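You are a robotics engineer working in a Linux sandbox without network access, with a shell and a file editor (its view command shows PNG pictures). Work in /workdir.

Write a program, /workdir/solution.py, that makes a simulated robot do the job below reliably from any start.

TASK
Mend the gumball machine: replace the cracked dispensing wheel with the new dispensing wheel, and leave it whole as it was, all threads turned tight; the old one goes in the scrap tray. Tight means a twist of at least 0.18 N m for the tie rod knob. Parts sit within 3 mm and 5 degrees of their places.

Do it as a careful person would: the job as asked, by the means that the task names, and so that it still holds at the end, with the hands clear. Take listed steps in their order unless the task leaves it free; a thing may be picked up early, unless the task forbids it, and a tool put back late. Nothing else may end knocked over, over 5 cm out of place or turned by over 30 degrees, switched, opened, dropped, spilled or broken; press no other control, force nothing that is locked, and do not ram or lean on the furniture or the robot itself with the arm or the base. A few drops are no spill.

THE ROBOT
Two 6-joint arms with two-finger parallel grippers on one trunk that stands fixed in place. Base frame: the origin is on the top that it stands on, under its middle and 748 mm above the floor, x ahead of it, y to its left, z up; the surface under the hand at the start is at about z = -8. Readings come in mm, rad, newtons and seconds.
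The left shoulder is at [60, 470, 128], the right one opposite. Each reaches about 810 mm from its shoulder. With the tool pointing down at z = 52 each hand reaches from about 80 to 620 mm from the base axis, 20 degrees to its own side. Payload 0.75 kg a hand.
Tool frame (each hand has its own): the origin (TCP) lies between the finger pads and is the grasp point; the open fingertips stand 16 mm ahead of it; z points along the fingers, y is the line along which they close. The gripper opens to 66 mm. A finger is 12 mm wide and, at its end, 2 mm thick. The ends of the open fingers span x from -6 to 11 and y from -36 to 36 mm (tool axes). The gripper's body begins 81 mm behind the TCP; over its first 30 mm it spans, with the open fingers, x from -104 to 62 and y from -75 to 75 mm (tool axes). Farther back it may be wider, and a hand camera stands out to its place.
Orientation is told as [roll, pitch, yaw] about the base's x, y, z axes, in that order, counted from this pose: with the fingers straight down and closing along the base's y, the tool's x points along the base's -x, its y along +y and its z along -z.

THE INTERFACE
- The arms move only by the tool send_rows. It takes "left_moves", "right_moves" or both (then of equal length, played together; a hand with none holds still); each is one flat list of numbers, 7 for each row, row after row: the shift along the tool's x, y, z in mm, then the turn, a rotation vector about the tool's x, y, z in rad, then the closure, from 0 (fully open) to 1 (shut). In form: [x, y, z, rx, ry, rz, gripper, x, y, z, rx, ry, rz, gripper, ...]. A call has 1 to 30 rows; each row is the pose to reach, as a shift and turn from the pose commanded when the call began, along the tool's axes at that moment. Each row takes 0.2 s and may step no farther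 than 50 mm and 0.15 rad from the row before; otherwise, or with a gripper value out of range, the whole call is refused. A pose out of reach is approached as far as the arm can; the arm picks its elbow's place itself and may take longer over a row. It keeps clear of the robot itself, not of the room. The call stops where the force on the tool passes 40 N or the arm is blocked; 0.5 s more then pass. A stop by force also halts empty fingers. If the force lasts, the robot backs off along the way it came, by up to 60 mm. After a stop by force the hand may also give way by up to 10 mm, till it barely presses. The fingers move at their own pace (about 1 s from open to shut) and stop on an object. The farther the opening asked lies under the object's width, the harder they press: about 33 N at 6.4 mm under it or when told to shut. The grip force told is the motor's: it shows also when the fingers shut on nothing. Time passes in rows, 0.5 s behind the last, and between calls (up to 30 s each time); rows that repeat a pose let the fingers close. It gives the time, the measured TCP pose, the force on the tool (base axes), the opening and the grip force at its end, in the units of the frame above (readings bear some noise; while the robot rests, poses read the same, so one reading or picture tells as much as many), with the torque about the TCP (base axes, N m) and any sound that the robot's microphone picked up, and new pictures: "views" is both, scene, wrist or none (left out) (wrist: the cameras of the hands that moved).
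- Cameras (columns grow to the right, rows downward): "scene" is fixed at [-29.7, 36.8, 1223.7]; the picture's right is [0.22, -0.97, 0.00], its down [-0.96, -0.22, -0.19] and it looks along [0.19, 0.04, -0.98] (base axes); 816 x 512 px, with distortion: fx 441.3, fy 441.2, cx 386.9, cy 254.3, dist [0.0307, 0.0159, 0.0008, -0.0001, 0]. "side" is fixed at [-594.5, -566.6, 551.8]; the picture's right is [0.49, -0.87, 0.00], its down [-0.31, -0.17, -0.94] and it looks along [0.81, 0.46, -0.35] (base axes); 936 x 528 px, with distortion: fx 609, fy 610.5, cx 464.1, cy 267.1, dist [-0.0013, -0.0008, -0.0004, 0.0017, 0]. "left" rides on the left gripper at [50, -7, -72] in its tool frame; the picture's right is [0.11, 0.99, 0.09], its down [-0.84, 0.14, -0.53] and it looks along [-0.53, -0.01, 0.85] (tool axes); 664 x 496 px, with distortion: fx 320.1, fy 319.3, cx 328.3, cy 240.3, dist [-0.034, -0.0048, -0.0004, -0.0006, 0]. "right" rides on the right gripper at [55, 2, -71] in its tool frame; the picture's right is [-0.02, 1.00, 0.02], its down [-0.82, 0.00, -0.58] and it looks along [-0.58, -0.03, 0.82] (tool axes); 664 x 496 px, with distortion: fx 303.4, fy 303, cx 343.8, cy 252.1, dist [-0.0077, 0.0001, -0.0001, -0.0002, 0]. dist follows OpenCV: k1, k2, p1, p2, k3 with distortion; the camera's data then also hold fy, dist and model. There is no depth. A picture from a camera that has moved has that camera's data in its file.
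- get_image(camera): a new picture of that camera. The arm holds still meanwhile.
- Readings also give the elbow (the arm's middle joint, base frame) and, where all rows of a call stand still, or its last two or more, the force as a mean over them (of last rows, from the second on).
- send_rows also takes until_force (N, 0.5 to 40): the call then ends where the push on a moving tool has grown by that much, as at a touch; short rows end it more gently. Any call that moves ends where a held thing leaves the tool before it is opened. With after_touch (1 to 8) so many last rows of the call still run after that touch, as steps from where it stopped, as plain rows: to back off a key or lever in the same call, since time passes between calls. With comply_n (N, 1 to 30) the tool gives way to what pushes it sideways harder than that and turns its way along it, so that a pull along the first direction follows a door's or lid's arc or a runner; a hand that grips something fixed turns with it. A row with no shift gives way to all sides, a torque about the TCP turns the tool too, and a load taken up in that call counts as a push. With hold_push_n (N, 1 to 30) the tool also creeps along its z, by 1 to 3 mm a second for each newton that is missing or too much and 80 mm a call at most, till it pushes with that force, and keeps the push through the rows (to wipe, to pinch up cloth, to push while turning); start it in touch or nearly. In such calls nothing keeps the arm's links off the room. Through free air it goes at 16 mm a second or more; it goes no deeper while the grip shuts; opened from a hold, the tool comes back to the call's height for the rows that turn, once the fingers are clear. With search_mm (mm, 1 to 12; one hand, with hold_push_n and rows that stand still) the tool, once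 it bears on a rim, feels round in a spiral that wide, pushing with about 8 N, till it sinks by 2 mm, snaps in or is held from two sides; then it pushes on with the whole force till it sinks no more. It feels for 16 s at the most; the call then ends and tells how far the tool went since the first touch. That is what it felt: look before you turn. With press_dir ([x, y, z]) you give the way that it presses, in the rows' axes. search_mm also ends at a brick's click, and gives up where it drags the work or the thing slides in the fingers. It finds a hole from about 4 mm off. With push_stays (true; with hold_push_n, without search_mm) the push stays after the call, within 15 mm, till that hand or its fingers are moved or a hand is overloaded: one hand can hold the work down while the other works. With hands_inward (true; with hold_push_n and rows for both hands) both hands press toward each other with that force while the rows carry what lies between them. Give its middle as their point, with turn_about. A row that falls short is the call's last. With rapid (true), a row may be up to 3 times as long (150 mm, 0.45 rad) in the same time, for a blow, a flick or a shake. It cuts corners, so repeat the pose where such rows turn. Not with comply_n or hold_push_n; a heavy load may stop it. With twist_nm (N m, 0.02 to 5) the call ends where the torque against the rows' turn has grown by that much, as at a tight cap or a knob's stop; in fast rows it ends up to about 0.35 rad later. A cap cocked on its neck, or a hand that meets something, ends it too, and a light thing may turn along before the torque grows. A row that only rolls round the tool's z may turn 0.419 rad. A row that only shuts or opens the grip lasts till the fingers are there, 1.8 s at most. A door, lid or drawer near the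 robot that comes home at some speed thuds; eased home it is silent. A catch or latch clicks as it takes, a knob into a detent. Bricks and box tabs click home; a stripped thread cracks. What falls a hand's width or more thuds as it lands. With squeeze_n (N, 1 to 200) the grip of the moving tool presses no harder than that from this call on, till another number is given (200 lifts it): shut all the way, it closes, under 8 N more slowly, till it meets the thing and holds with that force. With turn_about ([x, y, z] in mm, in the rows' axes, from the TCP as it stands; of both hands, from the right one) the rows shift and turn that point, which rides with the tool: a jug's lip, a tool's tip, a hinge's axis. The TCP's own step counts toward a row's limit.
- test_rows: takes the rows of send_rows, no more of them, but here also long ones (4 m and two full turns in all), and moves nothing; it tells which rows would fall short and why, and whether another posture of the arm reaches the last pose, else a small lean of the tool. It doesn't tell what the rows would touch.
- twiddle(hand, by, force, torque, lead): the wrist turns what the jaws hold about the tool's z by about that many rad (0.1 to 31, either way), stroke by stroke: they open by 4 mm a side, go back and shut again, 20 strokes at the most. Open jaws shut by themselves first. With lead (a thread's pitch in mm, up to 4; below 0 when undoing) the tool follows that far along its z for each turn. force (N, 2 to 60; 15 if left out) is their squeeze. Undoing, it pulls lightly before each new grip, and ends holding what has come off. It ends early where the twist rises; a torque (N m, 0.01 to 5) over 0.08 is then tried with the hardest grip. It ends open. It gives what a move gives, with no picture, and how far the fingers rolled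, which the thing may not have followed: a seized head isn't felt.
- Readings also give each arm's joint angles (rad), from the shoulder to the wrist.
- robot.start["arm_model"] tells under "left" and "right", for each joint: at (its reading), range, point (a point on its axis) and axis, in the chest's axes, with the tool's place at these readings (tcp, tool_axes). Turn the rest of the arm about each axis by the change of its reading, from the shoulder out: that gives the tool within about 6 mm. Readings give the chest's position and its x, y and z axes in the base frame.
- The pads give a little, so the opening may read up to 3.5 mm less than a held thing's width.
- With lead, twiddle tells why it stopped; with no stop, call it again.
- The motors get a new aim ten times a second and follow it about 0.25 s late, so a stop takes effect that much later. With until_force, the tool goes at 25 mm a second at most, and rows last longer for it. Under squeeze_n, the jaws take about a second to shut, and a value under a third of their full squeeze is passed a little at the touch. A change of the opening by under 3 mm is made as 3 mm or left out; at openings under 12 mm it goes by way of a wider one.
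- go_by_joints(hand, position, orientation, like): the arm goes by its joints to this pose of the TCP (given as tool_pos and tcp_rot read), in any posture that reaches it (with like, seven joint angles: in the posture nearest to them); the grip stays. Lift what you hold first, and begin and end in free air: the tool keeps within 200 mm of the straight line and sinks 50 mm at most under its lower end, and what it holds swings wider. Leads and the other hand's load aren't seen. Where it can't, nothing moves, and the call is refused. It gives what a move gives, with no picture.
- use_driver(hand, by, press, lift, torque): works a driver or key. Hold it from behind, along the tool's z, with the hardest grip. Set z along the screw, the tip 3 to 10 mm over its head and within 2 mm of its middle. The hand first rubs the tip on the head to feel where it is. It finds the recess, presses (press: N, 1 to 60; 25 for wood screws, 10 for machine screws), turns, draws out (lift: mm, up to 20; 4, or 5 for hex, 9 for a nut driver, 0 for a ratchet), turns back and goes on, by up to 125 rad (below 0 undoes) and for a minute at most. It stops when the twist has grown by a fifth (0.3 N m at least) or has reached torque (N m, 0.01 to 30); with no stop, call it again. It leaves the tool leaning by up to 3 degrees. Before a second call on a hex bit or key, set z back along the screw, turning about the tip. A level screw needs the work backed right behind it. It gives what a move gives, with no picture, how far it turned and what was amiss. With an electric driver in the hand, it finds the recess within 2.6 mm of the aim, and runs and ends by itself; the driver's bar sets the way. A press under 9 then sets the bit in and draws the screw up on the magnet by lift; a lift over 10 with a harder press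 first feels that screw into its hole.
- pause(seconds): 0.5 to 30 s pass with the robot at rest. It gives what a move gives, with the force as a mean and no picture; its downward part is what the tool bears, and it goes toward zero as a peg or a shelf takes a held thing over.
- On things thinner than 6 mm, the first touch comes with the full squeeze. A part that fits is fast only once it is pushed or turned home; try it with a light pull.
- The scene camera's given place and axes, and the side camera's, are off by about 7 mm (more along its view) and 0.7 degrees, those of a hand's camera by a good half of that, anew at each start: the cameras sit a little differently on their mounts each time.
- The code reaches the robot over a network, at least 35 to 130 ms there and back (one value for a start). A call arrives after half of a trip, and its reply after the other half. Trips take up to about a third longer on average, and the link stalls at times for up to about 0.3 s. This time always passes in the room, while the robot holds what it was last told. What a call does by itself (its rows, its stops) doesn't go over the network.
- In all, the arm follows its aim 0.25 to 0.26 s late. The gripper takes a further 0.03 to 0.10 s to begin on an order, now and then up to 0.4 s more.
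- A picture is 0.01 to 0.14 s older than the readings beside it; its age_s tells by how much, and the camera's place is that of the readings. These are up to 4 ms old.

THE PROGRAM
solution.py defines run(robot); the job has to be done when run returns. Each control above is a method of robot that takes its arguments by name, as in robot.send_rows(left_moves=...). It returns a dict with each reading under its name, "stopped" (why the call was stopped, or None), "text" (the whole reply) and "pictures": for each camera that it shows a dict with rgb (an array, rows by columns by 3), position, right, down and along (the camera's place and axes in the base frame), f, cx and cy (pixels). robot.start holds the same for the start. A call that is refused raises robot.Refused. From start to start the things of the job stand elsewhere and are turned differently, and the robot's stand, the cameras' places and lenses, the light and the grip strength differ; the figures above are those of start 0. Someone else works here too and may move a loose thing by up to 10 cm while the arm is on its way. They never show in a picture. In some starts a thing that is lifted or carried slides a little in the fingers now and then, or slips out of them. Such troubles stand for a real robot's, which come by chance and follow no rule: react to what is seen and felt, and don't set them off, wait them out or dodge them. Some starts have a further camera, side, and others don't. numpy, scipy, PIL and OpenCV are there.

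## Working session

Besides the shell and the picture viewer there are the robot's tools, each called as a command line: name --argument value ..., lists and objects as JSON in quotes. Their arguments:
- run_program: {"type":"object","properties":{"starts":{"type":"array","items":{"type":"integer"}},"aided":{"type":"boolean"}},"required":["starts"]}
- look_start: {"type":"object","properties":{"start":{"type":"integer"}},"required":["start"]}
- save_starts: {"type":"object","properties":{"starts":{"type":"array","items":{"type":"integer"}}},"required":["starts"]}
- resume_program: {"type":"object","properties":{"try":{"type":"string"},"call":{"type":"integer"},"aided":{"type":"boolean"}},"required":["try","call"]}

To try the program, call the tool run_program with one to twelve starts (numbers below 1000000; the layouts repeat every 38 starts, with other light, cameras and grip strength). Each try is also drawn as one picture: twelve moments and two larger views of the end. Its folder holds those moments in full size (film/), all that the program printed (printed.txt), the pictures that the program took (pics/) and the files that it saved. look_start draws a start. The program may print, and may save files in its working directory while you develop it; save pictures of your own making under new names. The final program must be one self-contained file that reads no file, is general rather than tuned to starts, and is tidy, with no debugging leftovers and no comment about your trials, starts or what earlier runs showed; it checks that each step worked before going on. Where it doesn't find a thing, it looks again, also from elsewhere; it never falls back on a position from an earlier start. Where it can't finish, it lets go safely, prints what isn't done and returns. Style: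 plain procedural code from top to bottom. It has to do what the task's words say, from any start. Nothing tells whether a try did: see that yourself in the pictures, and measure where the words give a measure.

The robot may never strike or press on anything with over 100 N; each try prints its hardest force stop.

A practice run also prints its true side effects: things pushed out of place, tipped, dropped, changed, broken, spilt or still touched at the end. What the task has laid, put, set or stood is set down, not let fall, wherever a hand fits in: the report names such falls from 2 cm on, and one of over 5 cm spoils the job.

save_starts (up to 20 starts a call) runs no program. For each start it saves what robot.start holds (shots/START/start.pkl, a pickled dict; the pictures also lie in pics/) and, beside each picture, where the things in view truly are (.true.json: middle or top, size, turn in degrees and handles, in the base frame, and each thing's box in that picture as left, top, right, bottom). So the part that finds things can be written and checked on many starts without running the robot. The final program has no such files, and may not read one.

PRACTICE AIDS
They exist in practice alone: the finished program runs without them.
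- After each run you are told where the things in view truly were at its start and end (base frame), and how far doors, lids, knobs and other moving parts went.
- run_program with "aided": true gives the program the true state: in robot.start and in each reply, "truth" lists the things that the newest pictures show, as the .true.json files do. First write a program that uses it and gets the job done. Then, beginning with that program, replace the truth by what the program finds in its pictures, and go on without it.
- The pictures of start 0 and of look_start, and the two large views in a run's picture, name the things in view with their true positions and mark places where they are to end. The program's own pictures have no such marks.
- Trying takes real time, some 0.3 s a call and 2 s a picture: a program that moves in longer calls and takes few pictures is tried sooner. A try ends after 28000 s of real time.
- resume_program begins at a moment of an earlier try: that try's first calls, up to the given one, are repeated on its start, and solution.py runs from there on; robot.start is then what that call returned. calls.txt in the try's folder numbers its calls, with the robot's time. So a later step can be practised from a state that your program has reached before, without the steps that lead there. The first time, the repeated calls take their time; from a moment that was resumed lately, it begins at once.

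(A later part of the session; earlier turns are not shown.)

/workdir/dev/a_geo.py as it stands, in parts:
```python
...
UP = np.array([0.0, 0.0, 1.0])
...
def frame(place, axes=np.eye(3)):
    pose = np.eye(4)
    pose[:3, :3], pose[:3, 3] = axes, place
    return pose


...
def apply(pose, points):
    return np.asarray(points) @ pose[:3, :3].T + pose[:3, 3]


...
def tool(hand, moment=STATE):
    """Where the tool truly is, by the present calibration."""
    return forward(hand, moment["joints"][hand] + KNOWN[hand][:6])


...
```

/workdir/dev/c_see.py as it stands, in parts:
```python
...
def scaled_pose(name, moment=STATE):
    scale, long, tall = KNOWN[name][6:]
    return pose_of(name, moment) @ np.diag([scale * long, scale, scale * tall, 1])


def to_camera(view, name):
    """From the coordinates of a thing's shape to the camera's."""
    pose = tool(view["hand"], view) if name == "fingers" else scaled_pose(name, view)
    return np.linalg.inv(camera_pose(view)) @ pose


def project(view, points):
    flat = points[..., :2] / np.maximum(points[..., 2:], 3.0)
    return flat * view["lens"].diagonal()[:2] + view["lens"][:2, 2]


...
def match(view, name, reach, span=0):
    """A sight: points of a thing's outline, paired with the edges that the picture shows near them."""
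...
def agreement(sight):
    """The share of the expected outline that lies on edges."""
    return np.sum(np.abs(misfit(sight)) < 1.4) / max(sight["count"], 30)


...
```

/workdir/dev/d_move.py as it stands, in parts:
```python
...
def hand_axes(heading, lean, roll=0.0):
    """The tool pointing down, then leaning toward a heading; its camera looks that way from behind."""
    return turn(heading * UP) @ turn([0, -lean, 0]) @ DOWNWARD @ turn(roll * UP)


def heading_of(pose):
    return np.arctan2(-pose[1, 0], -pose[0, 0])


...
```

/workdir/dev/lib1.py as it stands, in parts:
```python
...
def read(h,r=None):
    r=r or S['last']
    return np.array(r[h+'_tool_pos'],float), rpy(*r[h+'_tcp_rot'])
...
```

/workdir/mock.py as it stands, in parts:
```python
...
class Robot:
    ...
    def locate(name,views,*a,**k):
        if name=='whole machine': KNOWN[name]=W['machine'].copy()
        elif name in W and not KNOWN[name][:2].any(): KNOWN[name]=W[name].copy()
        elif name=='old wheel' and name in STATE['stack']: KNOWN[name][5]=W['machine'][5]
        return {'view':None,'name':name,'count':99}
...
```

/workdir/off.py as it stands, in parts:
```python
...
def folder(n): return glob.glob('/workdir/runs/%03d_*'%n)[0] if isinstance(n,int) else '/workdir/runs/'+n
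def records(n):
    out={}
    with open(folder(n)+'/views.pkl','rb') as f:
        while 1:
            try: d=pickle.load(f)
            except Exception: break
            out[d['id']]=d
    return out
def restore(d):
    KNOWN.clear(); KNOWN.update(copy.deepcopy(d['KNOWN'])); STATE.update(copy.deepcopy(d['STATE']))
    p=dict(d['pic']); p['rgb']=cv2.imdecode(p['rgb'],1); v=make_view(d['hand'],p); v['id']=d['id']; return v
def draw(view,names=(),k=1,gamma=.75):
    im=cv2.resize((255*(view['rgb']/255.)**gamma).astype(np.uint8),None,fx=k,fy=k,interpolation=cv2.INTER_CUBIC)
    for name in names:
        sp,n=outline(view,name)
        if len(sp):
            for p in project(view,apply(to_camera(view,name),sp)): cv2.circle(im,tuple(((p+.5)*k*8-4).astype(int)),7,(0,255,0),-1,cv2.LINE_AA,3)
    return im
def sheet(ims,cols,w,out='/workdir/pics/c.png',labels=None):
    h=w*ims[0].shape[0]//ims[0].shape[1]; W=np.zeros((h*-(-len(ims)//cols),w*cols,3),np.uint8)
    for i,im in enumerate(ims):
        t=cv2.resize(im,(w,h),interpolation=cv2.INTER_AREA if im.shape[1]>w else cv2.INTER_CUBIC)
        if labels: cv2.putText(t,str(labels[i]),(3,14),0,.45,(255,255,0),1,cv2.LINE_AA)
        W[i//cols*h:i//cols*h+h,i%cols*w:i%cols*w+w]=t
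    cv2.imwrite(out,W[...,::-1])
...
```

```bash
cd /workdir && cat dev/f_job.py; cat dev/z_debug.py
```

```text
# ---------------------------------------------------------------- handling the parts

# Per part, in mm at scale 1: the ledge that the fingertips stay above, the width between them,
# and the tool's lean in rad.
GRASPS = {"old wheel": (12, 30, 0.3), "new wheel": (12, 30, 0.3), "globe": (103, 62, 0.45), "lid": (13, 37.5, 0.45),
          "rod": (133, 30, 0.8)}
# Per part: the height of its foot in the machine (the rod's before it is screwed in), and how far above
# that it enters each opening on its way.
SEATS = {"old wheel": (93, [38, 13]), "new wheel": (93, [38, 13]), "globe": (108.5, [10]), "lid": (220.3, [8]),
         "rod": (124.5, [124, 10])}
# Where to try next when a part catches on a rim: along and across the hand's heading.
PECKS = [(0, 0), (0, 0), (1, 0), (-1, 0), (0, 1), (0, -1), (2, 0), (-2, 0), (1, 1), (-1, -1), (-1, 1), (1, -1)]


def seat_of(name):
    return apply(scaled_pose("machine"), SEATS[name][0] * UP)


def stack_up(names):
    STATE["stack"] = names
    for name in names:
        KNOWN[name] = np.r_[seat_of(name), KNOWN["machine"][3:]]


def grasp_pose(name, part, heading):
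    ledge, _, lean = GRASPS[name]
    axes = hand_axes(heading, lean)
    return frame(apply(part, (ledge * KNOWN[name][6] + 10.5) * UP) - axes @ [4, 0, 10], axes)


def backed(pose, back, up):
    return shifted(pose, up * UP - back * level(heading_of(pose)))


def seat_yaws(name):
    """The yaws at which a part sits in the machine as it did before; any will do for the rod."""
    count = {"new wheel": 3, "rod": 36}.get(name, 1)
    return KNOWN["machine"][5] + STATE["phase"] * (count == 3) + np.arange(count) * 2 * np.pi / count


def choose_heading(hand, name):
    """The heading from which a part is easiest to take and, if it goes back in, to seat."""
    def merit(heading):
        pose = grasp_pose(name, pose_of(name), heading)
        here = min(ease(hand, near) for near in (pose, backed(pose, 35, 35), shifted(pose, way_out(name) * UP)))
        if name in STATE["stack"] or name in ("rod", "old wheel") or here < -30:
            return here
        above = frame(seat_of(name) + 50 * UP)
        there = max(ease(hand, grasp_pose(name, above, heading + yaw - KNOWN[name][5])) for yaw in seat_yaws(name))
        return min(here, there) + 0.2 * max(here, there)

    return max(polar(hand, KNOWN[name])[0] + np.arange(-12, 13) * 0.15, key=merit)


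def check_part(hand, name):
    """From just behind a free part, see whether it is there and refine its pose."""
    view = shoot(hand)
    if name != "rod":
        return recognize(name, view, [KNOWN[name][:2]])
    if name not in STATE["stack"]:
        return locate(name, [view], [0, 0, 3, 0.04, 0.04], 20, 0.35)
    sight = locate("lid", [view], [5, 5, 1], 20, 0.35)
    off = (KNOWN["lid"][:2] - KNOWN[name][:2]) / (120 * KNOWN[name][6])
    KNOWN[name][3:5] = -off[1], off[0]
    return sight


def take(hand, name):
    """Grip a part, wherever it has got to."""
    width = GRASPS[name][1] * KNOWN[name][6]
    for _ in range(6):
        heading, before = choose_heading(hand, name), KNOWN[name].copy()
        STATE["grip"][hand] = max(0.0, 1 - (width + 22) / 66)
        travel(hand, backed(grasp_pose(name, pose_of(name), heading), 35, 35))
        if not check_part(hand, name):
            find_again(hand, name)
            continue
        change = np.abs(KNOWN[name] - before)
        if change[:2].max() > 12 or (change[5] > 0.25 and name not in STATE["stack"]):
            continue
        pose = grasp_pose(name, pose_of(name), heading)
        settle(hand, backed(pose, 18, 5), 2.0)
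        settle(hand, pose, 1.1, 5.0)
        STATE["width"] = set_gap(hand, 0)
        if abs(STATE["width"] - width) < 3:
            STATE["held"][name] = hand, np.linalg.inv(tool(hand))
            return
        set_gap(hand, width + 22)
        move(hand, backed(pose, 18, 5), backed(pose, 35, 35), step=10)
    raise Stuck("the %s cannot be gripped" % name)


def find_again(hand, name):
    """Look for a part that is not where it was believed: on the machine, then on the table."""
    sight_machine(hand)
    if name in STATE["stack"]:
        return
    if name == "rod":
        raise Stuck("the tie rod is out of its stand")
    search_table(name, [hand], KNOWN[name][6])


def way_out(name):
    """How far a part must rise to be clear of what it sits in."""
    if name in STATE["stack"]:
        return SEATS[name][1][0] * KNOWN[name][6] + 15
    return stand_top()[2] - KNOWN[name][2] + 15 if name == "rod" else 15


def lift(hand, name):
    rise = way_out(name)
    if name in STATE["stack"]:
        STATE["stack"].remove(name)
    if not move(hand, shifted(tool(hand), rise * UP), step=7):
        raise Stuck("the %s does not come free" % name)


def check_grip(hand, name, more_views=()):
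    """Measure how a part lies in the fingers."""
    spread = [3, 3, 4, 0.03, 0.03] if name == "rod" else [6, 6, 4, 0.06, 0.06, 0.1 * name.endswith("wheel")]
    return locate(name, [shoot(hand), *more_views], spread, 20, 0.35)


def stand_top():
    return apply(scaled_pose("stand"), 53.5 * UP)


def put(hand, name, target, yaws, mouths=(), slack=2.5, helper=None):
    """Carry the held part over target(), feel it down till it bears, and let go once it is home."""
    def goal(yaw):
        return frame(target(), turn(yaw * UP)) @ np.linalg.inv(pose_of(name)) @ tool(hand)

    top = max(mouths, default=0)
    yaw = max(yaws, key=lambda yaw: min(ease(hand, goal(yaw)), ease(hand, shifted(goal(yaw), (top + 15) * UP))))
    for attempt, peck in enumerate(PECKS):
        for _ in range(3):
            travel(hand, shifted(goal(yaw), (top + (10 if attempt else 15)) * UP))
            check_grip(hand, name, helper() if helper else ())
            if np.linalg.norm(goal(yaw)[:2, 3] - tool(hand)[:2, 3]) < 12:
                break
        pose = goal(yaw)
        pose = shifted(pose, turn(heading_of(pose) * UP)[:, :2] @ peck * (3.0 if name == "rod" else 1.5))
        foot = apply(np.linalg.inv(tool(hand)), pose_of(name)[:3, 3])
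        settle(hand, shifted(pose, (top + 6) * UP), 0.8 if mouths else 3.0, 5.0, foot)
        if lower(hand, pose, mouths) < slack:
            break
        move(hand, shifted(pose, (top + 10) * UP), step=7)
    else:
        raise Stuck("the %s does not go into its place" % name)
    let_go_of(name)
    set_gap(hand, STATE["width"] + 22)
    move(hand, backed(tool(hand), 16, 7), backed(tool(hand), 35, 35), step=8)


def transfer(hand, name, deliver, *details):
    """Take a part and deliver it, anew if it slips out or does not end up right."""
    for _ in range(5):
        try:
            take(hand, name)
            lift(hand, name)
            if deliver(hand, name, *details):
                return
        except Slipped:
            print("The %s slipped out of the fingers." % name)
            recover(hand, name)
    raise Stuck("the %s does not stay where it belongs" % name)


def recover(hand, name):
    """Work out where a part that slipped has come to lie."""
    set_gap(hand, STATE["width"] + 22)
    move(hand, backed(tool(hand), 35, 20), step=10)
    if np.linalg.norm(KNOWN[name][:2] - KNOWN["machine"][:2]) < 30:
        STATE["stack"].append(name)
        KNOWN[name][:5] = *seat_of(name), 0, 0
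    else:
        KNOWN[name][2:5] = STATE["table"], 0, 0


ANY_YAW = np.arange(36) * np.pi / 18


def watch_rod(hand):
    """The held rod's tip is out of its own hand's sight, so the other hand looks at it from the side."""
    side = other(hand)
    return look_at(side, KNOWN["lid"][:3] + 50 * UP, 200, np.sign(shoulder(side)[1]) * 0.45, 0.75)


def into_stand(hand, name):
    check_grip(hand, name, watch_rod(hand))
    rest(other(hand))
    depth = 0.82 * (stand_top()[2] - STATE["table"])
    put(hand, name, lambda: stand_top() - depth * UP, ANY_YAW, [depth], depth - 18)
    return True


def onto_table(hand, name, spot):
    put(hand, name, lambda: spot, ANY_YAW, slack=8)
    return True


def into_tray(hand, name):
    def follow_tray():
        if not locate("tray", [shoot(hand)], [20, 20, 0, 0, 0, 0.3], 20):
            search_table("tray", [hand], KNOWN["tray"][6])
        return []

    put(hand, name, lambda: KNOWN["tray"][:3] + 4 * UP, ANY_YAW, [35], 8, follow_tray)
    check_part(hand, name)
    inspect(hand, "tray", 260, [0])
    inside = np.abs(apply(np.linalg.inv(scaled_pose("tray")), KNOWN[name][:3]))
    return (inside < [45, 30, 12]).all()


def into_machine(hand, name):
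    def keep_watch():
        if name == "rod":
            return watch_rod(hand)
        watch_machine(other(hand), 2.5)
        return []

    def target():
        below = KNOWN["globe"] if name == "lid" else KNOWN["lid"] if name == "rod" else KNOWN["machine"]
        return np.r_[below[:2], seat_of(name)[2]]

    mouths = [mouth * KNOWN[name][6] for mouth in SEATS[name][1]]
    put(hand, name, target, seat_yaws(name), mouths, 3.5, keep_watch)
    STATE["stack"].append(name)
    if name == "rod":
        return True
    seen = locate(name, [shoot(hand)], [5, 5, 3, 0.05, 0.05, 0.2 * (name == "new wheel")], 20)
    off = KNOWN[name][:3] - seat_of(name)
    turned = np.abs(wrap(KNOWN[name][5] - seat_yaws(name))).min()
    return seen and np.abs(off).max() < 4.5 and np.hypot(*KNOWN[name][3:5]) < 0.05 and turned < 0.06


# ---------------------------------------------------------------- the tie rod's thread

STROKE = 4.4
LEAD = 1.25 / (2 * np.pi)


def knob_pose(hand, out, spin):
    """The tool upright round the knob, which stands out by so many mm."""
    place = apply(scaled_pose("machine"), 248 * UP) + (20 + out) * UP
    return frame(place, hand_axes(polar(hand, place)[0], 0, spin))


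def reach_knob(hand, out):
    sight_machine(hand)
    pose = knob_pose(hand, out, 0)
    STATE["grip"][hand] = 0.25
    travel(hand, backed(pose, 55, 12))
    settle(hand, pose, 2.0)


def grip_knob(hand, out, spin):
    """Roll the open hand to a spin, centre it on the machine's axis and shut it on the knob."""
    width = GRASPS["rod"][1] * KNOWN["rod"][6]
    roll(hand, spin - STATE["joints"][hand][5] - KNOWN[hand][5])
    for _ in range(3):
        watch_machine(other(hand))
        settle(hand, knob_pose(hand, out, spin), 1.2)
        if abs(set_gap(hand, 0) - width) < 3:
            return
        set_gap(hand, width + 16)
    raise Stuck("the knob cannot be gripped")


def release_knob(hand):
    set_gap(hand, GRASPS["rod"][1] * KNOWN["rod"][6] + 16)


def leave_knob(hand):
    roll(hand, -STATE["joints"][hand][5])
    move(hand, backed(tool(hand), 55, 10), step=15)
    rest(hand)


def rod_is_free(hand):
    """Pull lightly on the knob and see whether the lid stays behind."""
    def lid_below_tool():
        before = KNOWN["lid"].copy()
        seen = locate("lid", [shoot(hand)], [2, 2, 8], 20, 0.3)
        depth, KNOWN["lid"] = tool(hand)[2, 3] - KNOWN["lid"][2], before
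        return depth if seen else np.nan

    pose, first = tool(hand), lid_below_tool()
    move(hand, shifted(pose, 8 * UP), step=3)
    gained = lid_below_tool() - first
    move(hand, pose, step=3)
    return gained > 3


def unscrew(hand):
    reach_knob(hand, 0)
    for stroke in range(1, 18):
        grip_knob(hand, min((stroke - 1) * STROKE * LEAD, 8), STROKE / 2)
        roll(hand, -STROKE, -1.5)
        free = stroke > 10 and stroke % 2 and rod_is_free(hand)
        release_knob(hand)
        if free:
            return leave_knob(hand)
    raise Stuck("the tie rod does not come out of its thread")


def tighten(hand):
    """Turn in small steps till the twist is well over what is asked. Returns the twist reached."""
    grip_knob(hand, 0, -1.2)
    twists = []
    for _ in range(20):
        twists.append(roll(hand, 0.06)[hand + "_torque"][2] - STATE["drag"])
        if len(twists) > 1 and min(twists[-2:]) > 0.32:
            break
    release_knob(hand)
    return np.mean(sorted(twists)[-3:])


def screw_in(hand):
    reach_knob(hand, 8)
    drags = []
    for stroke in range(20):
        grip_knob(hand, max(8 - stroke * STROKE * LEAD, 0), -STROKE / 2)
        reply = roll(hand, STROKE, 1.5, 0.3, twist_nm=0.2)
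        release_knob(hand)
        if not reply["stopped"]:
            drags.append(reply[hand + "_torque"][2])
        elif len(drags) > 3:
            STATE["drag"] = np.median(drags)
            if tighten(hand) > 0.22:
                return leave_knob(hand)
    raise Stuck("the tie rod does not come tight")


# ---------------------------------------------------------------- the job

def mend(todo):
    """Do the job, striking each stage off todo when it is done."""
    calibrate()
    scale = KNOWN["machine"][6]
    search_table("tray", HANDS[::-1], 1.0)
    fitter = min(HANDS, key=lambda hand: polar(hand, KNOWN["tray"])[1])
    opener = other(fitter)
    search_table("new wheel", [fitter], scale)
    search_table("stand", [opener], scale)
    inspect(opener, "stand", 190, [-0.6, 0.6])

    unscrew(min(HANDS, key=lambda hand: polar(hand, KNOWN["machine"])[1]))
    sight_machine(opener)
    transfer(opener, "rod", into_stand)
    for name in ("lid", "globe"):
        transfer(opener, name, onto_table, find_free_spot(opener, name))
    todo.pop(0)

    inspect(fitter, "tray", 260, [0])
    sight_machine(fitter)
    if not recognize("old wheel", shoot(fitter), [KNOWN["old wheel"][:2]]):
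        raise Stuck("the cracked wheel cannot be made out")
    STATE["phase"] = KNOWN["old wheel"][5] - KNOWN["machine"][5]
    transfer(fitter, "old wheel", into_tray)
    todo.pop(0)

    transfer(fitter, "new wheel", into_machine)
    todo.pop(0)

    sight_machine(opener)
    for name in ("globe", "lid", "rod"):
        transfer(opener, name, into_machine)
    todo.pop(0)

    rest(opener)
    screw_in(min(HANDS, key=lambda hand: polar(hand, KNOWN["machine"])[1]))
    todo.pop(0)


def run(robot):
    KNOWN.clear()
    STATE.update(robot=robot, mount={}, held={}, stack=[], phase=0.0,
                 grip=dict.fromkeys(HANDS, 0.0), lead=dict.fromkeys(HANDS, np.zeros(6)))
    load_arms(robot.start)
    for hand in HANDS:
        make_view(hand, robot.start["pictures"][hand])
    todo = ["opening the machine", "scrapping the cracked wheel", "fitting the new wheel", "closing the machine",
            "tightening the knob"]
    try:
        mend(todo)
        print("The machine is mended.")
    except (Stuck, robot.Refused) as trouble:
        print("Stopped: %s. Not done: %s." % (trouble, ", ".join(todo)))


# ================================================================ DEBUG (dev builds only)
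import pickle as _pickle, traceback as _tb, copy as _copy, time as _time
np.set_printoptions(precision=2, suppress=True, linewidth=220)
_D = {"depth": 0, "n": 0, "truth": {}, "calls": 0, "quiet": 0}
_TRUE = {"old wheel": "cracked dispensing wheel", "new wheel": "new dispensing wheel", "globe": "machine globe", "lid": "machine lid", "rod": "tie rod knob", "tray": "scrap tray"}
_MID = {"old wheel": 16.4, "new wheel": 16.4, "globe": 60.5, "lid": 14, "rod": 77, "tray": 17}


def _log(*a):
    with open("log.txt", "a") as f:
        print("%6.1f #%d" % (STATE.get("reading", {}).get("clock", 0), _D["calls"]), "  " * _D["depth"], *a, file=f)


def _short(x):
    if isinstance(x, dict):
        return "sight(%.2f n%d)" % (x.get("agreement", -1), x["count"]) if "pairs" in x else "v%s" % x.get("id") if "rgb" in x else "{}"
    if isinstance(x, np.ndarray) and x.shape == (4, 4):
        return "P%s h%.2f l%.2f" % (x[:3, 3].round(1), heading_of(x), np.arccos(np.clip(-x[2, 2], -1, 1)))
    if isinstance(x, (list, tuple)) and len(x) and isinstance(x[0], dict):
        return ",".join(map(_short, x))
    if isinstance(x, float):
        return "%.2f" % x
    return "" if callable(x) or isinstance(x, (list, tuple)) or (isinstance(x, np.ndarray) and x.size > 9) else str(x)


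def _versus(name):
    if name not in KNOWN:
        return ""
    p = np.r_[pack(pose_of(name)), KNOWN[name][6:]]; p[3:6] = np.degrees(p[3:6])
    t = _D["truth"].get(_TRUE.get(name))
    out = "[%.1f %.1f %.1f | %.1f %.1f %.1f | %.3f %.2f %.2f]" % tuple(p)
    if t:
        out += " ERR %s yaw %s tilt %s" % ((apply(scaled_pose(name), _MID[name] * UP) - t["centre"]).round(1), t["yaw"], t.get("tilt"))
    return out


def _wrap(fname, enter=True, thing=None, quiet=False):
    inner = globals()[fname]

    def outer(*a, **k):
        head = "%s(%s)" % (fname, " ".join(map(_short, a)))
        mute = _D["quiet"]
        if enter and not mute:
            _log(head)
        _D["depth"] += enter; _D["quiet"] += quiet
        try:
            r = inner(*a, **k)
        finally:
            _D["depth"] -= enter; _D["quiet"] -= quiet
        if not mute and (not enter or r is not None):
            _log(fname if enter else head, "->", _short(r), _versus(a[thing]) if thing is not None else _versus("machine") if fname == "watch_machine" else "")
        return r
    globals()[fname] = outer


for _f in "calibrate search sight_machine inspect find_free_spot take find_again lift put transfer recover into_stand onto_table into_tray into_machine unscrew screw_in tighten rod_is_free lower grip_knob travel settle".split():
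    if _f in globals():
        _wrap(_f)
_wrap("watch_machine", False, None, True); _wrap("locate", False, 0); _wrap("recognize", False, 0, True)


def _snapshot():
    return _copy.deepcopy({"KNOWN": KNOWN, "STATE": {k: ({a: b for a, b in v.items() if a != "pictures"} if k == "reading" else v) for k, v in STATE.items() if k != "robot"}})


class _Robot:
    def __init__(self, robot):
        self.robot, self.start, self.Refused = robot, robot.start, robot.Refused

    def get_image(self, camera):
        r = self.robot.get_image(camera=camera); _D["calls"] += 1; _D["n"] += 1
        _D["truth"] = {t["name"]: t for t in r.get("truth", [])}
        p = dict(r["pictures"][camera]); p["rgb"] = cv2.imencode(".jpg", np.ascontiguousarray(p["rgb"]), [1, 97, cv2.IMWRITE_JPEG_SAMPLING_FACTOR, cv2.IMWRITE_JPEG_SAMPLING_FACTOR_444])[1]
        with open("views.pkl", "ab") as f:
            _pickle.dump({"id": _D["calls"], "hand": camera, "pic": p, "truth": _D["truth"], **_snapshot()}, f)
        return r

    def send_rows(self, **k):
        r = self.robot.send_rows(**k); _D["calls"] += 1
        h = "left" if "left_moves" in k else "right"; note(r)
        extra = [l[:200] for l in r["text"].split("\n") if not l.startswith(("left_", "right_", "clock", "chest", "truth")) and "joints allow" not in l]
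        _log(". %s n%d %s F%s T%s gap %.1f gf %.0f" % (h[0], len(k[h + "_moves"]) // 7, _short(tool(h)), r[h + "_ft_force"], r[h + "_torque"], r[h + "_finger_gap"], r[h + "_grasp_force"]), "!! %s" % extra if extra else "")
        return r


_shoot = shoot


def shoot(hand):
    v = _shoot(hand); v["id"] = _D["calls"]
    return v


_calibrate = calibrate


def calibrate():
    _calibrate()
    for h in HANDS:
        _log("CAL", h, KNOWN[h] * np.r_[[1e3] * 6, 1, 1, 1, [1e3] * 3])
    _log("CAL machine", _versus("machine"), "lid", _versus("lid"))


_run = run


def run(robot):
    try:
        _run(_Robot(robot))
    except Exception:
        _log(_tb.format_exc()); print("CRASH", _tb.format_exc()[-400:])
    _log("END cpu %.0f" % _time.process_time())
```

```bash
cd /workdir && ./build.sh debug && cat ed.py mock.py st.py lg.sh sl.sh off.py summ2.py
```

```text
1346 solution.py
def sub(f,a,b,n=1):
    p='/workdir/dev/%s.py'%f; s=open(p).read(); assert s.count(a)==n,(f,s.count(a),a[:70]); open(p,'w').write(s.replace(a,b))
def fn(f,name,new):
    """replace a whole top-level function"""
    import re
    p='/workdir/dev/%s.py'%f; s=open(p).read()
    m=re.search(r'^def %s\(.*?(?=\n\n\n\S|\Z)'%name,s,re.S|re.M); assert m,name
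    end=m.end(); new=new.strip('\n')
    if not new: s=s[:m.start()]+s[end+3:]
    else: s=s[:m.start()]+new+('\n' if end==len(s) else '')+s[end:]
    open(p,'w').write(s)
# kinematic mock: perfect robot, perfect vision; finds reach / clearance problems on all layouts
from off import *
import off,traceback
G=vars(off)
class Robot:
    class Refused(Exception): pass
    def __init__(s,start): s.start=start; s.r={k:v for k,v in start.items() if k!='pictures'}; s.r['stopped']=None; s.t=0; s.minroom=(99,''); s.cmd={}
    def send_rows(s,twist_nm=None,**k):
        h='left' if 'left_moves' in k else 'right'; rows=np.reshape(k[h+'_moves'],(-1,7)); assert len(rows)<=30
        qa=STATE['joints'][h]; q=s.cmd.get(h,qa); p0=forward(h,q); db=np.array([4.5,8,8.5,2.3,2.5,5])/1000; last=np.eye(4); lo,hi=STATE['arm'][h]['range'].T
        for r in rows:
            f=frame(r[:3],turn(r[3:6])); d=np.linalg.inv(last)@f; last=f; w=turn_vector(d[:3,:3])
            if np.linalg.norm(d[:3,3])>50 or np.linalg.norm(w)>(.419 if np.abs(w[:2]).max()<1e-6 else .15): raise s.Refused('step')
            qa=q-np.clip(q-qa,-db,db); q,miss=inverse(h,p0@f,q)
            if miss>6 or (q<lo-.02).any() or (q>hi+.02).any(): raise Exception('reach %s %s'%(q,miss))
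        s.cmd[h]=q; db=np.array([4.5,np.clip(polar(h,p0[:3,3])[1]/55,3,9),8.5,2.3,2.5,5])/1000; q=q-np.clip(q-qa,-db,db)
        p=forward(h,q); r=dict(s.r); r[h+'_tool_pos']=p[:3,3]; r[h+'_tcp_rot']=Rotation.from_matrix(p[:3,:3]@DOWNWARD).as_euler('xyz')
        r[h+'_joint angles']=np.insert(q*STATE['arm'][h]['sense'],2,0); r[h+'_finger_gap']=66*(1-rows[-1,6]) if rows[-1,6]<1 else s.width
        s.t+=.6+.2*len(rows); s.r=r; return r
def one(n,seed,jit=0):
    rng=np.random.default_rng(seed); T=truths(n); st=shot(n); R=Robot(st); sc=T['tie rod knob']['size'][2]/154; z=T['scrap tray']['foot_top_z'][0]
    def P(k,y=0,s=sc): return np.r_[np.array(T[k]['centre'][:2])+rng.uniform(-jit,jit,2),z,0,0,np.radians(T[k]['yaw']+y),s,1,1]
    W={'machine':P('tie rod knob'),'tray':P('scrap tray',0,1),'new wheel':P('new dispensing wheel',rng.uniform(0,120) if jit else 0)}
    side=-np.sign(W['tray'][1]); W['stand']=np.r_[W['machine'][0]+rng.uniform(-20,45)+.4*abs(W['machine'][1]),min(abs(W['machine'][1]+side*rng.uniform(290,350)),420)*side,z,0,0,0,sc,1,1]
    def locate(name,views,*a,**k):
        if name=='whole machine': KNOWN[name]=W['machine'].copy()
        elif name in W and not KNOWN[name][:2].any(): KNOWN[name]=W[name].copy()
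        elif name=='old wheel' and name in STATE['stack']: KNOWN[name][5]=W['machine'][5]
        return {'view':None,'name':name,'count':99}
    def recognize(name,view,places=None):
        if name in W and not places and polar(view['hand'],W[name])[1]>660: return None
        return locate(name,[view])
    def lower(hand,goal,mouths,*a): move(hand,goal,step=10); return 0
    take0=G.setdefault('take0',G['take'])
    def take(hand,name): R.width=GRASPS[name][1]*sc; R.what=name; r=take0(hand,name); log.append('%s %.1f'%(name[:3],wrap(heading_of(tool(hand))-polar(hand,tool(hand)[:3,3])[0]))); return r
    def screw(hand):
        R.width=30*sc; reach_knob(hand,8); grip_knob(hand,8,-STROKE/2); roll(hand,STROKE,1.5); release_knob(hand); leave_knob(hand)
    f0=G.setdefault('f0',G['find_free_spot'])
    def ffs(h,n): s=f0(h,n); log.append('@%d,%d'%tuple(s[:2])); return s
    G.update(locate=locate,recognize=recognize,shoot=lambda h:{'hand':h},fit=lambda *a:[],adjust=lambda *a:0,plan_view=lambda *a:0,lower=lower,take=take,unscrew=screw,screw_in=screw,find_free_spot=ffs,
      unlike_table=lambda p:(np.zeros(GRID.shape[:2]),(GRID[...,0]>-60)&(GRID[...,0]<(400 if n==3 else 680))))
    log=[]; G['print']=lambda *a:log.append(a[0][:60]) if 'mended' not in a[0] else 0
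    m0=G.setdefault('m0',G['mend'])
    def mend(t):
        try: m0(t)
        except Exception as e: log.append('FAIL '+'>'.join(f.name for f in traceback.extract_tb(e.__traceback__)[2:])+' '+getattr(R,'what','')+' '+repr(e)[:60]+' stand %s'%W['stand'][:2].round())
    G['mend']=mend; run(R); return '%d t%d %s'%(n,R.t,' | '.join(log))
if __name__=='__main__':
    import builtins
    seed,jit=int(sys.argv[1]),float(sys.argv[2])
    for n in map(int,sys.argv[3:] or range(38)): builtins.print(one(n,seed*100+n,jit),flush=True)
import sys,re,glob
# stat.py RUNNO : one compact block per start
for d in sorted(glob.glob('/workdir/runs/%03d_*'%int(sys.argv[1])),key=lambda d:int(d.split('start')[1])):
    L=open(d+'/log.txt').read().split('\n'); out=[]; fmax=0; low=1
    for l in L:
        m=re.search(r'F\[(.*?)\]',l)
        if m: fmax=max(fmax,sum(float(x)**2 for x in m[1].split(','))**.5)
        m=re.search(r'(into_\w+|onto_table|take|recover|search|find_again)\((?:left|right)? ?([a-z ]+)',l)
        if m: out.append({'into_stand':'S','onto_table':'T','into_tray':'Y','into_machine':'M','take':' '+m[2][:3]+':','recover':'SLIP','search':'?'+m[2][0],'find_again':'AGAIN'}[m[1]])
        m=re.search(r'lower -> (\S+)',l)
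        if m: out.append('(%.0f)'%float(m[1]))
        m=re.search(r'tighten -> (\S+)',l)
        if m: out.append(' tight'+m[1])
        m=re.search(r'rod_is_free -> (\S+)',l)
        if m: out.append(' free' if m[1]=='True' else ' notfree')
        m=re.search(r'(locate|recognize)\(([a-z ]+) v(\d+).*-> (None|sight\((\S+))',l)
        if m and (m[4]=='None' or float(m[5])<.68): out.append('<%s#%s %s>'%(m[2][:3],m[3],m[5] or 'x'))
        if '!!' in l and 'twist' not in l and 'left the tool' not in l and 'torque' not in l: out.append('!!'+l.split('!!')[1][:50])
        if 'Traceback' in l: out.append('CRASH')
    print(d.split('start')[1],'t'+L[-2].split()[0],'F%.0f'%fmax,''.join(out))
#!/bin/bash
# lg.sh RUNFOLDERGLOB : short log
grep -v "^ *[0-9.]* #[0-9]* *\. " /workdir/runs/$1/log.txt | grep -v "travel(\|settle(\|watch_machine\|grip_knob\|whole machine" | cut -c1-${2:-200}
#!/bin/bash
# sl.sh RUN from to : full log between call numbers
awk -v a=$2 -v b=$3 '{n=substr($2,2)+0; if(n>=a&&n<=b) {$1=""; print}}' /workdir/runs/$1/log.txt | sed 's/  */ /g; s/, /,/g' | cut -c1-${4:-170}
import pickle,sys,json,glob,time,copy
def src(*n):
    for f in n: exec(compile(open(f'/workdir/dev/{f}.py').read(),f,'exec'),globals())
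src('a_geo','b_shapes','c_see','d_move','e_find','f_job')
np.set_printoptions(precision=2,suppress=True,linewidth=200)
U=np.r_[[1e3]*6,1,1,1,[1e3]*3]
def shot(s): return pickle.load(open(f'/workdir/shots/{s}/start.pkl','rb'))
def truths(s): return {t['name']:t for f in glob.glob(f'/workdir/shots/{s}/pics/*.true.json') for t in json.load(open(f))['things']}
def folder(n): return glob.glob('/workdir/runs/%03d_*'%n)[0] if isinstance(n,int) else '/workdir/runs/'+n
def records(n):
    out={}
    with open(folder(n)+'/views.pkl','rb') as f:
        while 1:
            try: d=pickle.load(f)
            except Exception: break
            out[d['id']]=d
    return out
def restore(d):
    KNOWN.clear(); KNOWN.update(copy.deepcopy(d['KNOWN'])); STATE.update(copy.deepcopy(d['STATE']))
    p=dict(d['pic']); p['rgb']=cv2.imdecode(p['rgb'],1); v=make_view(d['hand'],p); v['id']=d['id']; return v
def draw(view,names=(),k=1,gamma=.75):
    im=cv2.resize((255*(view['rgb']/255.)**gamma).astype(np.uint8),None,fx=k,fy=k,interpolation=cv2.INTER_CUBIC)
    for name in names:
        sp,n=outline(view,name)
        if len(sp):
            for p in project(view,apply(to_camera(view,name),sp)): cv2.circle(im,tuple(((p+.5)*k*8-4).astype(int)),7,(0,255,0),-1,cv2.LINE_AA,3)
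    return im
def sheet(ims,cols,w,out='/workdir/pics/c.png',labels=None):
    h=w*ims[0].shape[0]//ims[0].shape[1]; W=np.zeros((h*-(-len(ims)//cols),w*cols,3),np.uint8)
    for i,im in enumerate(ims):
        t=cv2.resize(im,(w,h),interpolation=cv2.INTER_AREA if im.shape[1]>w else cv2.INTER_CUBIC)
        if labels: cv2.putText(t,str(labels[i]),(3,14),0,.45,(255,255,0),1,cv2.LINE_AA)
        W[i//cols*h:i//cols*h+h,i%cols*w:i%cols*w+w]=t
    cv2.imwrite(out,W[...,::-1])
if __name__=='__main__':
    # off.py RUN cols width id[:name,name] ...
    R=records(int(sys.argv[1]) if sys.argv[1].isdigit() else sys.argv[1]); ims=[]
    for a in sys.argv[4:]:
        i,_,names=a.partition(':'); ims.append(draw(restore(R[int(i)]),[n.replace('_',' ') for n in names.split(',') if n]))
    sheet(ims,int(sys.argv[2]),int(sys.argv[3]),labels=sys.argv[4:])
import json,glob,pickle
for s in range(40):
    th={}
    for f in glob.glob(f'shots/{s}/pics/*.true.json'):
        for t in json.load(open(f))['things']: th[t['name']]=t
    d=pickle.load(open(f'shots/{s}/start.pkl','rb'))
    def g(n):
        t=th.get(n)
        if not t: return 'NA'
        return '(%4d,%4d) y%4d'%(t['centre'][0],t['centre'][1],t['yaw'])
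    k=th['tie rod knob']
    print('%2d'%s,'M',g('tie rod knob'),'top',k['foot_top_z'][1],'L',k['size'][2],'W',g('new dispensing wheel'),th.get('new dispensing wheel',{}).get('tilt'),'T',g('scrap tray'),'Lf',g('machine leaflet'),'z',th['scrap tray']['foot_top_z'][0],'cam',d['pictures']['scene']['position'].round(),d['pictures']['scene']['f'],len(d['pictures']))
```

```bash
cd /workdir && ./lg.sh 018_start0 170 | grep -n -i -E "rod|stand" | head -120; ls runs/018_start0
```

```text
15:  62.8 #43  search(stand )
16:  62.8 #44    recognize(stand v44) -> sight(1.00 n91) [224.4 273.0 -8.1 | 0.0 0.0 -1.5 | 1.009 1.00 1.00]
17:  65.6 #46    locate(stand v46  20 0.70) -> sight(1.00 n85) [222.7 274.9 -8.1 | 0.0 0.0 -1.4 | 1.002 1.00 1.02]
19:  65.6 #46  inspect(left stand 190 )
20:  71.9 #50    locate(stand v48,v50  28 0.60) -> sight(0.79 n151) [223.2 271.7 -8.1 | 0.0 0.0 -1.6 | 1.007 1.00 0.98]
24: 190.7 #132    rod_is_free(right)
27: 193.4 #136    rod_is_free -> True 
30: 203.1 #143  transfer(left rod )
31: 203.1 #143    take(left rod)
33: 211.8 #150    lift(left rod)
34: 216.5 #151    into_stand(left rod)
35: 219.1 #154      locate(rod v154,v153  20 0.35) -> sight(0.82 n156) [195.9 -24.4 253.5 | -1.0 0.1 -6.2 | 1.000 1.00 1.00] ERR [ 1.1  4.  -1.5] yaw 150.0 tilt 1
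36: 222.1 #155      put(left rod    25.43)
37: 226.4 #157        locate(rod v157  20 0.35) -> sight(0.94 n141) [219.1 271.4 60.5 | -1.1 0.2 19.9 | 1.000 1.00 1.00] ERR [ 0.4  5.8 -1.6] yaw 176.0 tilt 2
40: 240.6 #174        locate(rod v174  20 0.35) -> sight(0.94 n139) [224.1 270.6 53.9 | -1.0 -0.5 20.1 | 1.000 1.00 1.00] ERR [-0.6  6.  -1.1] yaw 177.0 tilt 2
43: 253.4 #190        locate(rod v190  20 0.35) -> sight(0.94 n141) [226.6 268.2 54.5 | -1.4 -1.1 20.2 | 1.000 1.00 1.00] ERR [-0.8  6.1 -1.6] yaw 177.0 tilt 3
46: 266.3 #206        locate(rod v206  20 0.35) -> sight(0.86 n142) [227.6 269.1 55.9 | -1.6 -1.8 20.0 | 1.000 1.00 1.00] ERR [-0.8  7.2 -1.2] yaw 177.0 tilt 4
49: 277.7 #220        locate(rod v220  20 0.35) -> sight(0.93 n143) [229.9 273.1 54.3 | -0.2 -1.4 20.9 | 1.000 1.00 1.00] ERR [-1.   6.3 -0.8] yaw 178.0 tilt 3
52: 291.1 #237        locate(rod v237  20 0.35) -> sight(0.95 n146) [228.1 268.3 54.5 | -0.9 -1.8 19.7 | 1.000 1.00 1.00] ERR [-1.3  6.5 -0.6] yaw 178.0 tilt 4
55: 299.8 #248        locate(rod v248  20 0.35) -> sight(0.99 n147) [222.4 274.1 56.7 | 0.7 0.6 19.9 | 1.000 1.00 1.00] ERR [ 0.2  6.2 -0.3] yaw 178.0 tilt 0
58: 311.1 #262        locate(rod v262  20 0.35) -> sight(0.98 n148) [223.7 270.1 52.4 | -0.7 -0.2 19.8 | 1.000 1.00 1.00] ERR [-0.6  6.  -0.6] yaw 178.0 tilt 2
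61: 325.7 #276    into_stand -> True 
143: 522.6 #441  transfer(left rod )
144: 522.6 #441    take(left rod)
145: 526.3 #443      locate(rod v443  20 0.35) -> sight(0.93 n135) [222.6 272.6 1.9 | -2.6 -0.5 20.1 | 1.000 1.00 1.00] ERR [ 0.9  5.1 -1.2] yaw 178.0 tilt 2
146: 532.9 #448    lift(left rod)
147: 535.3 #449    into_machine(left rod)
148: 535.3 #449      put(left rod    3.50 )
149: 542.5 #453        locate(rod v453,v452  20 0.35) -> sight(0.85 n137) [198.4 -22.4 248.1 | 2.6 0.4 14.1 | 1.000 1.00 1.00] ERR [ 1.   4.1 -1. ] yaw 172.0 tilt 3
calls.txt
film
film.png
log.txt
obs.pkl
pics
printed.txt
solution.py
views.pkl
```

```bash
cd /workdir && cat > t3.py <<'E'
from off import *
import re
for s in (0,1,6,10,13,14):
    f='018_start%d'%s; R=records(f); L=open(folder(f)+'/log.txt').read()
    ids=re.findall(r'locate\(rod v(\d+)(?:,v(\d+))?',L)
    print('start',s)
    for a,b in ids:
        d=R[int(a)]
        if 'rod' not in d['STATE']['held']: continue
        side=[restore(R[int(b)])] if b else []
        v=restore(d); h=d['hand']
        def inhand():
            T=tool(h); hd=heading_of(T); A=frame(T[:3,3],T[:3,:3]@hand_axes(0,.8).T)
            P=np.linalg.inv(A)@scaled_pose('rod'); return 'tip %s top %s'%(apply(P,0*UP).round(1),apply(P,154*UP).round(1))
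        r=locate('rod',[v],[8,8,4,.06,.06],20,.35); o='%s own %.2f %s'%(a,r['agreement'],inhand())
        if side:
            r=locate('rod',[v]+side,[8,8,4,.06,.06],20,.35); o+='  two %s n%d'%(inhand(),match(side[0],'rod',3)['count'])+' ag %.2f %.2f'%tuple(agreement(match(x,'rod',3)) for x in (v,side[0]))
        print('  ',o)
E
python3 t3.py
```

```text
start 0
   154 own 0.88 tip [   4.7    0.2 -153.2] top [ 1.  -0.4  0.8]  two tip [   6.5    0.  -153.5] top [ 3.3 -0.3  0.5] n156 ag 0.82 0.83
   157 own 0.94 tip [   3.5   -0.  -153.1] top [ 0.4 -0.4  0.9]
   174 own 0.94 tip [   8.    -1.6 -152.8] top [ 0.  -0.2  1. ]
   190 own 0.96 tip [  12.6   -1.9 -152.4] top [-0.3 -0.2  1. ]
   206 own 0.88 tip [  19.7   -0.8 -151.4] top [-1.2 -0.3  1.2]
   220 own 0.95 tip [  24.3    1.7 -150.5] top [-1.4 -0.5  1.3]
   237 own 0.97 tip [  29.4    3.5 -149.4] top [-1.8 -0.7  1.4]
   248 own 0.99 tip [  28.3    3.  -149.6] top [-1.5 -0.6  1.4]
   262 own 0.99 tip [  31.9    1.9 -148.7] top [-1.9 -0.4  1.5]
   453 own 0.86 tip [   7.2   -2.8 -154.1] top [ 3.  -0.3 -0.2]  two tip [   9.6   -2.7 -154.5] top [ 5.3  0.1 -0.6] n154 ag 0.84 0.79
start 1
   156 own 0.93 tip [   5.9   -1.2 -136.8] top [ 1.1 -0.1 -4.6]  two tip [  10.6   -1.1 -137.8] top [ 6.1  0.3 -5.5] n123 ag 0.89 0.81
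   160 own 0.99 tip [   5.6   -1.1 -136.9] top [ 0.4 -0.1 -4.7]
   347 own 0.91 tip [   7.2    0.7 -134.1] top [11.8 -0.  -1.9]  two tip [   5.2    0.9 -133.6] top [ 8.6 -0.1 -1.3] n121 ag 0.87 0.83
start 6
   151 own 0.91 tip [  12.1   -0.9 -137.7] top [ 6.1 -0.5 -5.1]  two tip [   7.2   -0.9 -137.6] top [ 3.3 -0.5 -4.8] n116 ag 0.92 0.80
   154 own 0.97 tip [   4.8   -0.8 -137. ] top [ 0.4  0.1 -4.2]
start 10
   156 own 0.90 tip [   4.3   -1.1 -136.5] top [-0.2 -0.8 -4.3]  two tip [   8.8   -1.4 -137.3] top [ 4.6 -1.2 -5.1] n111 ag 0.84 0.82
   159 own 0.98 tip [   5.    -1.3 -136.7] top [ 0.3 -0.6 -4.5]
   341 own 0.86 tip [   7.1    2.1 -134.8] top [ 5.4 -1.3 -2.6]  two tip [   6.8    2.  -134.8] top [ 7.6 -1.4 -2.6] n109 ag 0.81 0.82
start 13
   175 own 0.95 tip [   6.    -0.8 -140.6] top [ 1.9 -0.3 -4.2]  two tip [   8.9   -0.4 -141.4] top [ 5.2  0.3 -4.9] n128 ag 0.90 0.84
   179 own 0.99 tip [   5.    -0.8 -142.1] top [ 1.9 -0.2 -5.6]
   384 own 0.96 tip [   7.6   -0.2 -141.1] top [ 4.3 -0.2 -4.6]  two tip [  11.     0.3 -141.6] top [ 7.4  0.3 -5.1] n126 ag 0.90 0.85
start 14
   169 own 0.93 tip [   7.2   -1.3 -144.4] top [ 2.3  0.4 -4.9]  two tip [  10.2   -1.5 -144.9] top [ 4.6  0.  -5.4] n135 ag 0.84 0.82
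   172 own 0.98 tip [   6.8   -0.1 -144.4] top [ 1.6  0.3 -4.9]
```

```bash
cd /workdir && cat > t4.py <<'E'
from off import *
ims=[]
for s,i in ((0,157),(6,151),(1,160),(1,347)):
    R=records('018_start%d'%s); print(R[i]['truth'].get('tie rod knob'), R[i]['KNOWN']['rod'][6], R[i]['STATE']['width'])
    v=restore(R[i]); locate('rod',[v],[8,8,4,.06,.06],20,.35)
    c=project(v,apply(to_camera(v,'rod'),135*UP)).astype(int)
    im=draw(v,['rod'],3); ims.append(im[3*(c[1]-110):3*(c[1]+90),3*(c[0]-130):3*(c[0]+130)])
sheet(ims,2,700)
E
python3 t4.py
```

```text
{'name': 'tie rod knob', 'centre': [219.0, 267.0, 139.0], 'size': [31.0, 31.0, 154.0], 'yaw': 176.0, 'tilt': 2, 'foot_top_z': [61.0, 216.0]} 1.0000799561445746 30.0
{'name': 'tie rod knob', 'centre': [203.0, 79.0, 292.0], 'size': [27.0, 27.0, 133.0], 'yaw': 159.0, 'tilt': 2, 'foot_top_z': [225.0, 359.0]} 0.8624989159425018 25.5
{'name': 'tie rod knob', 'centre': [213.0, 380.0, 123.0], 'size': [27.0, 27.0, 132.0], 'yaw': -79.0, 'tilt': 1, 'foot_top_z': [57.0, 190.0]} 0.8592739702341016 25.5
{'name': 'tie rod knob', 'centre': [189.0, 37.0, 289.0], 'size': [27.0, 27.0, 132.0], 'yaw': 154.0, 'tilt': 2, 'foot_top_z': [222.0, 356.0]} 0.8592739702341016 25.5
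```

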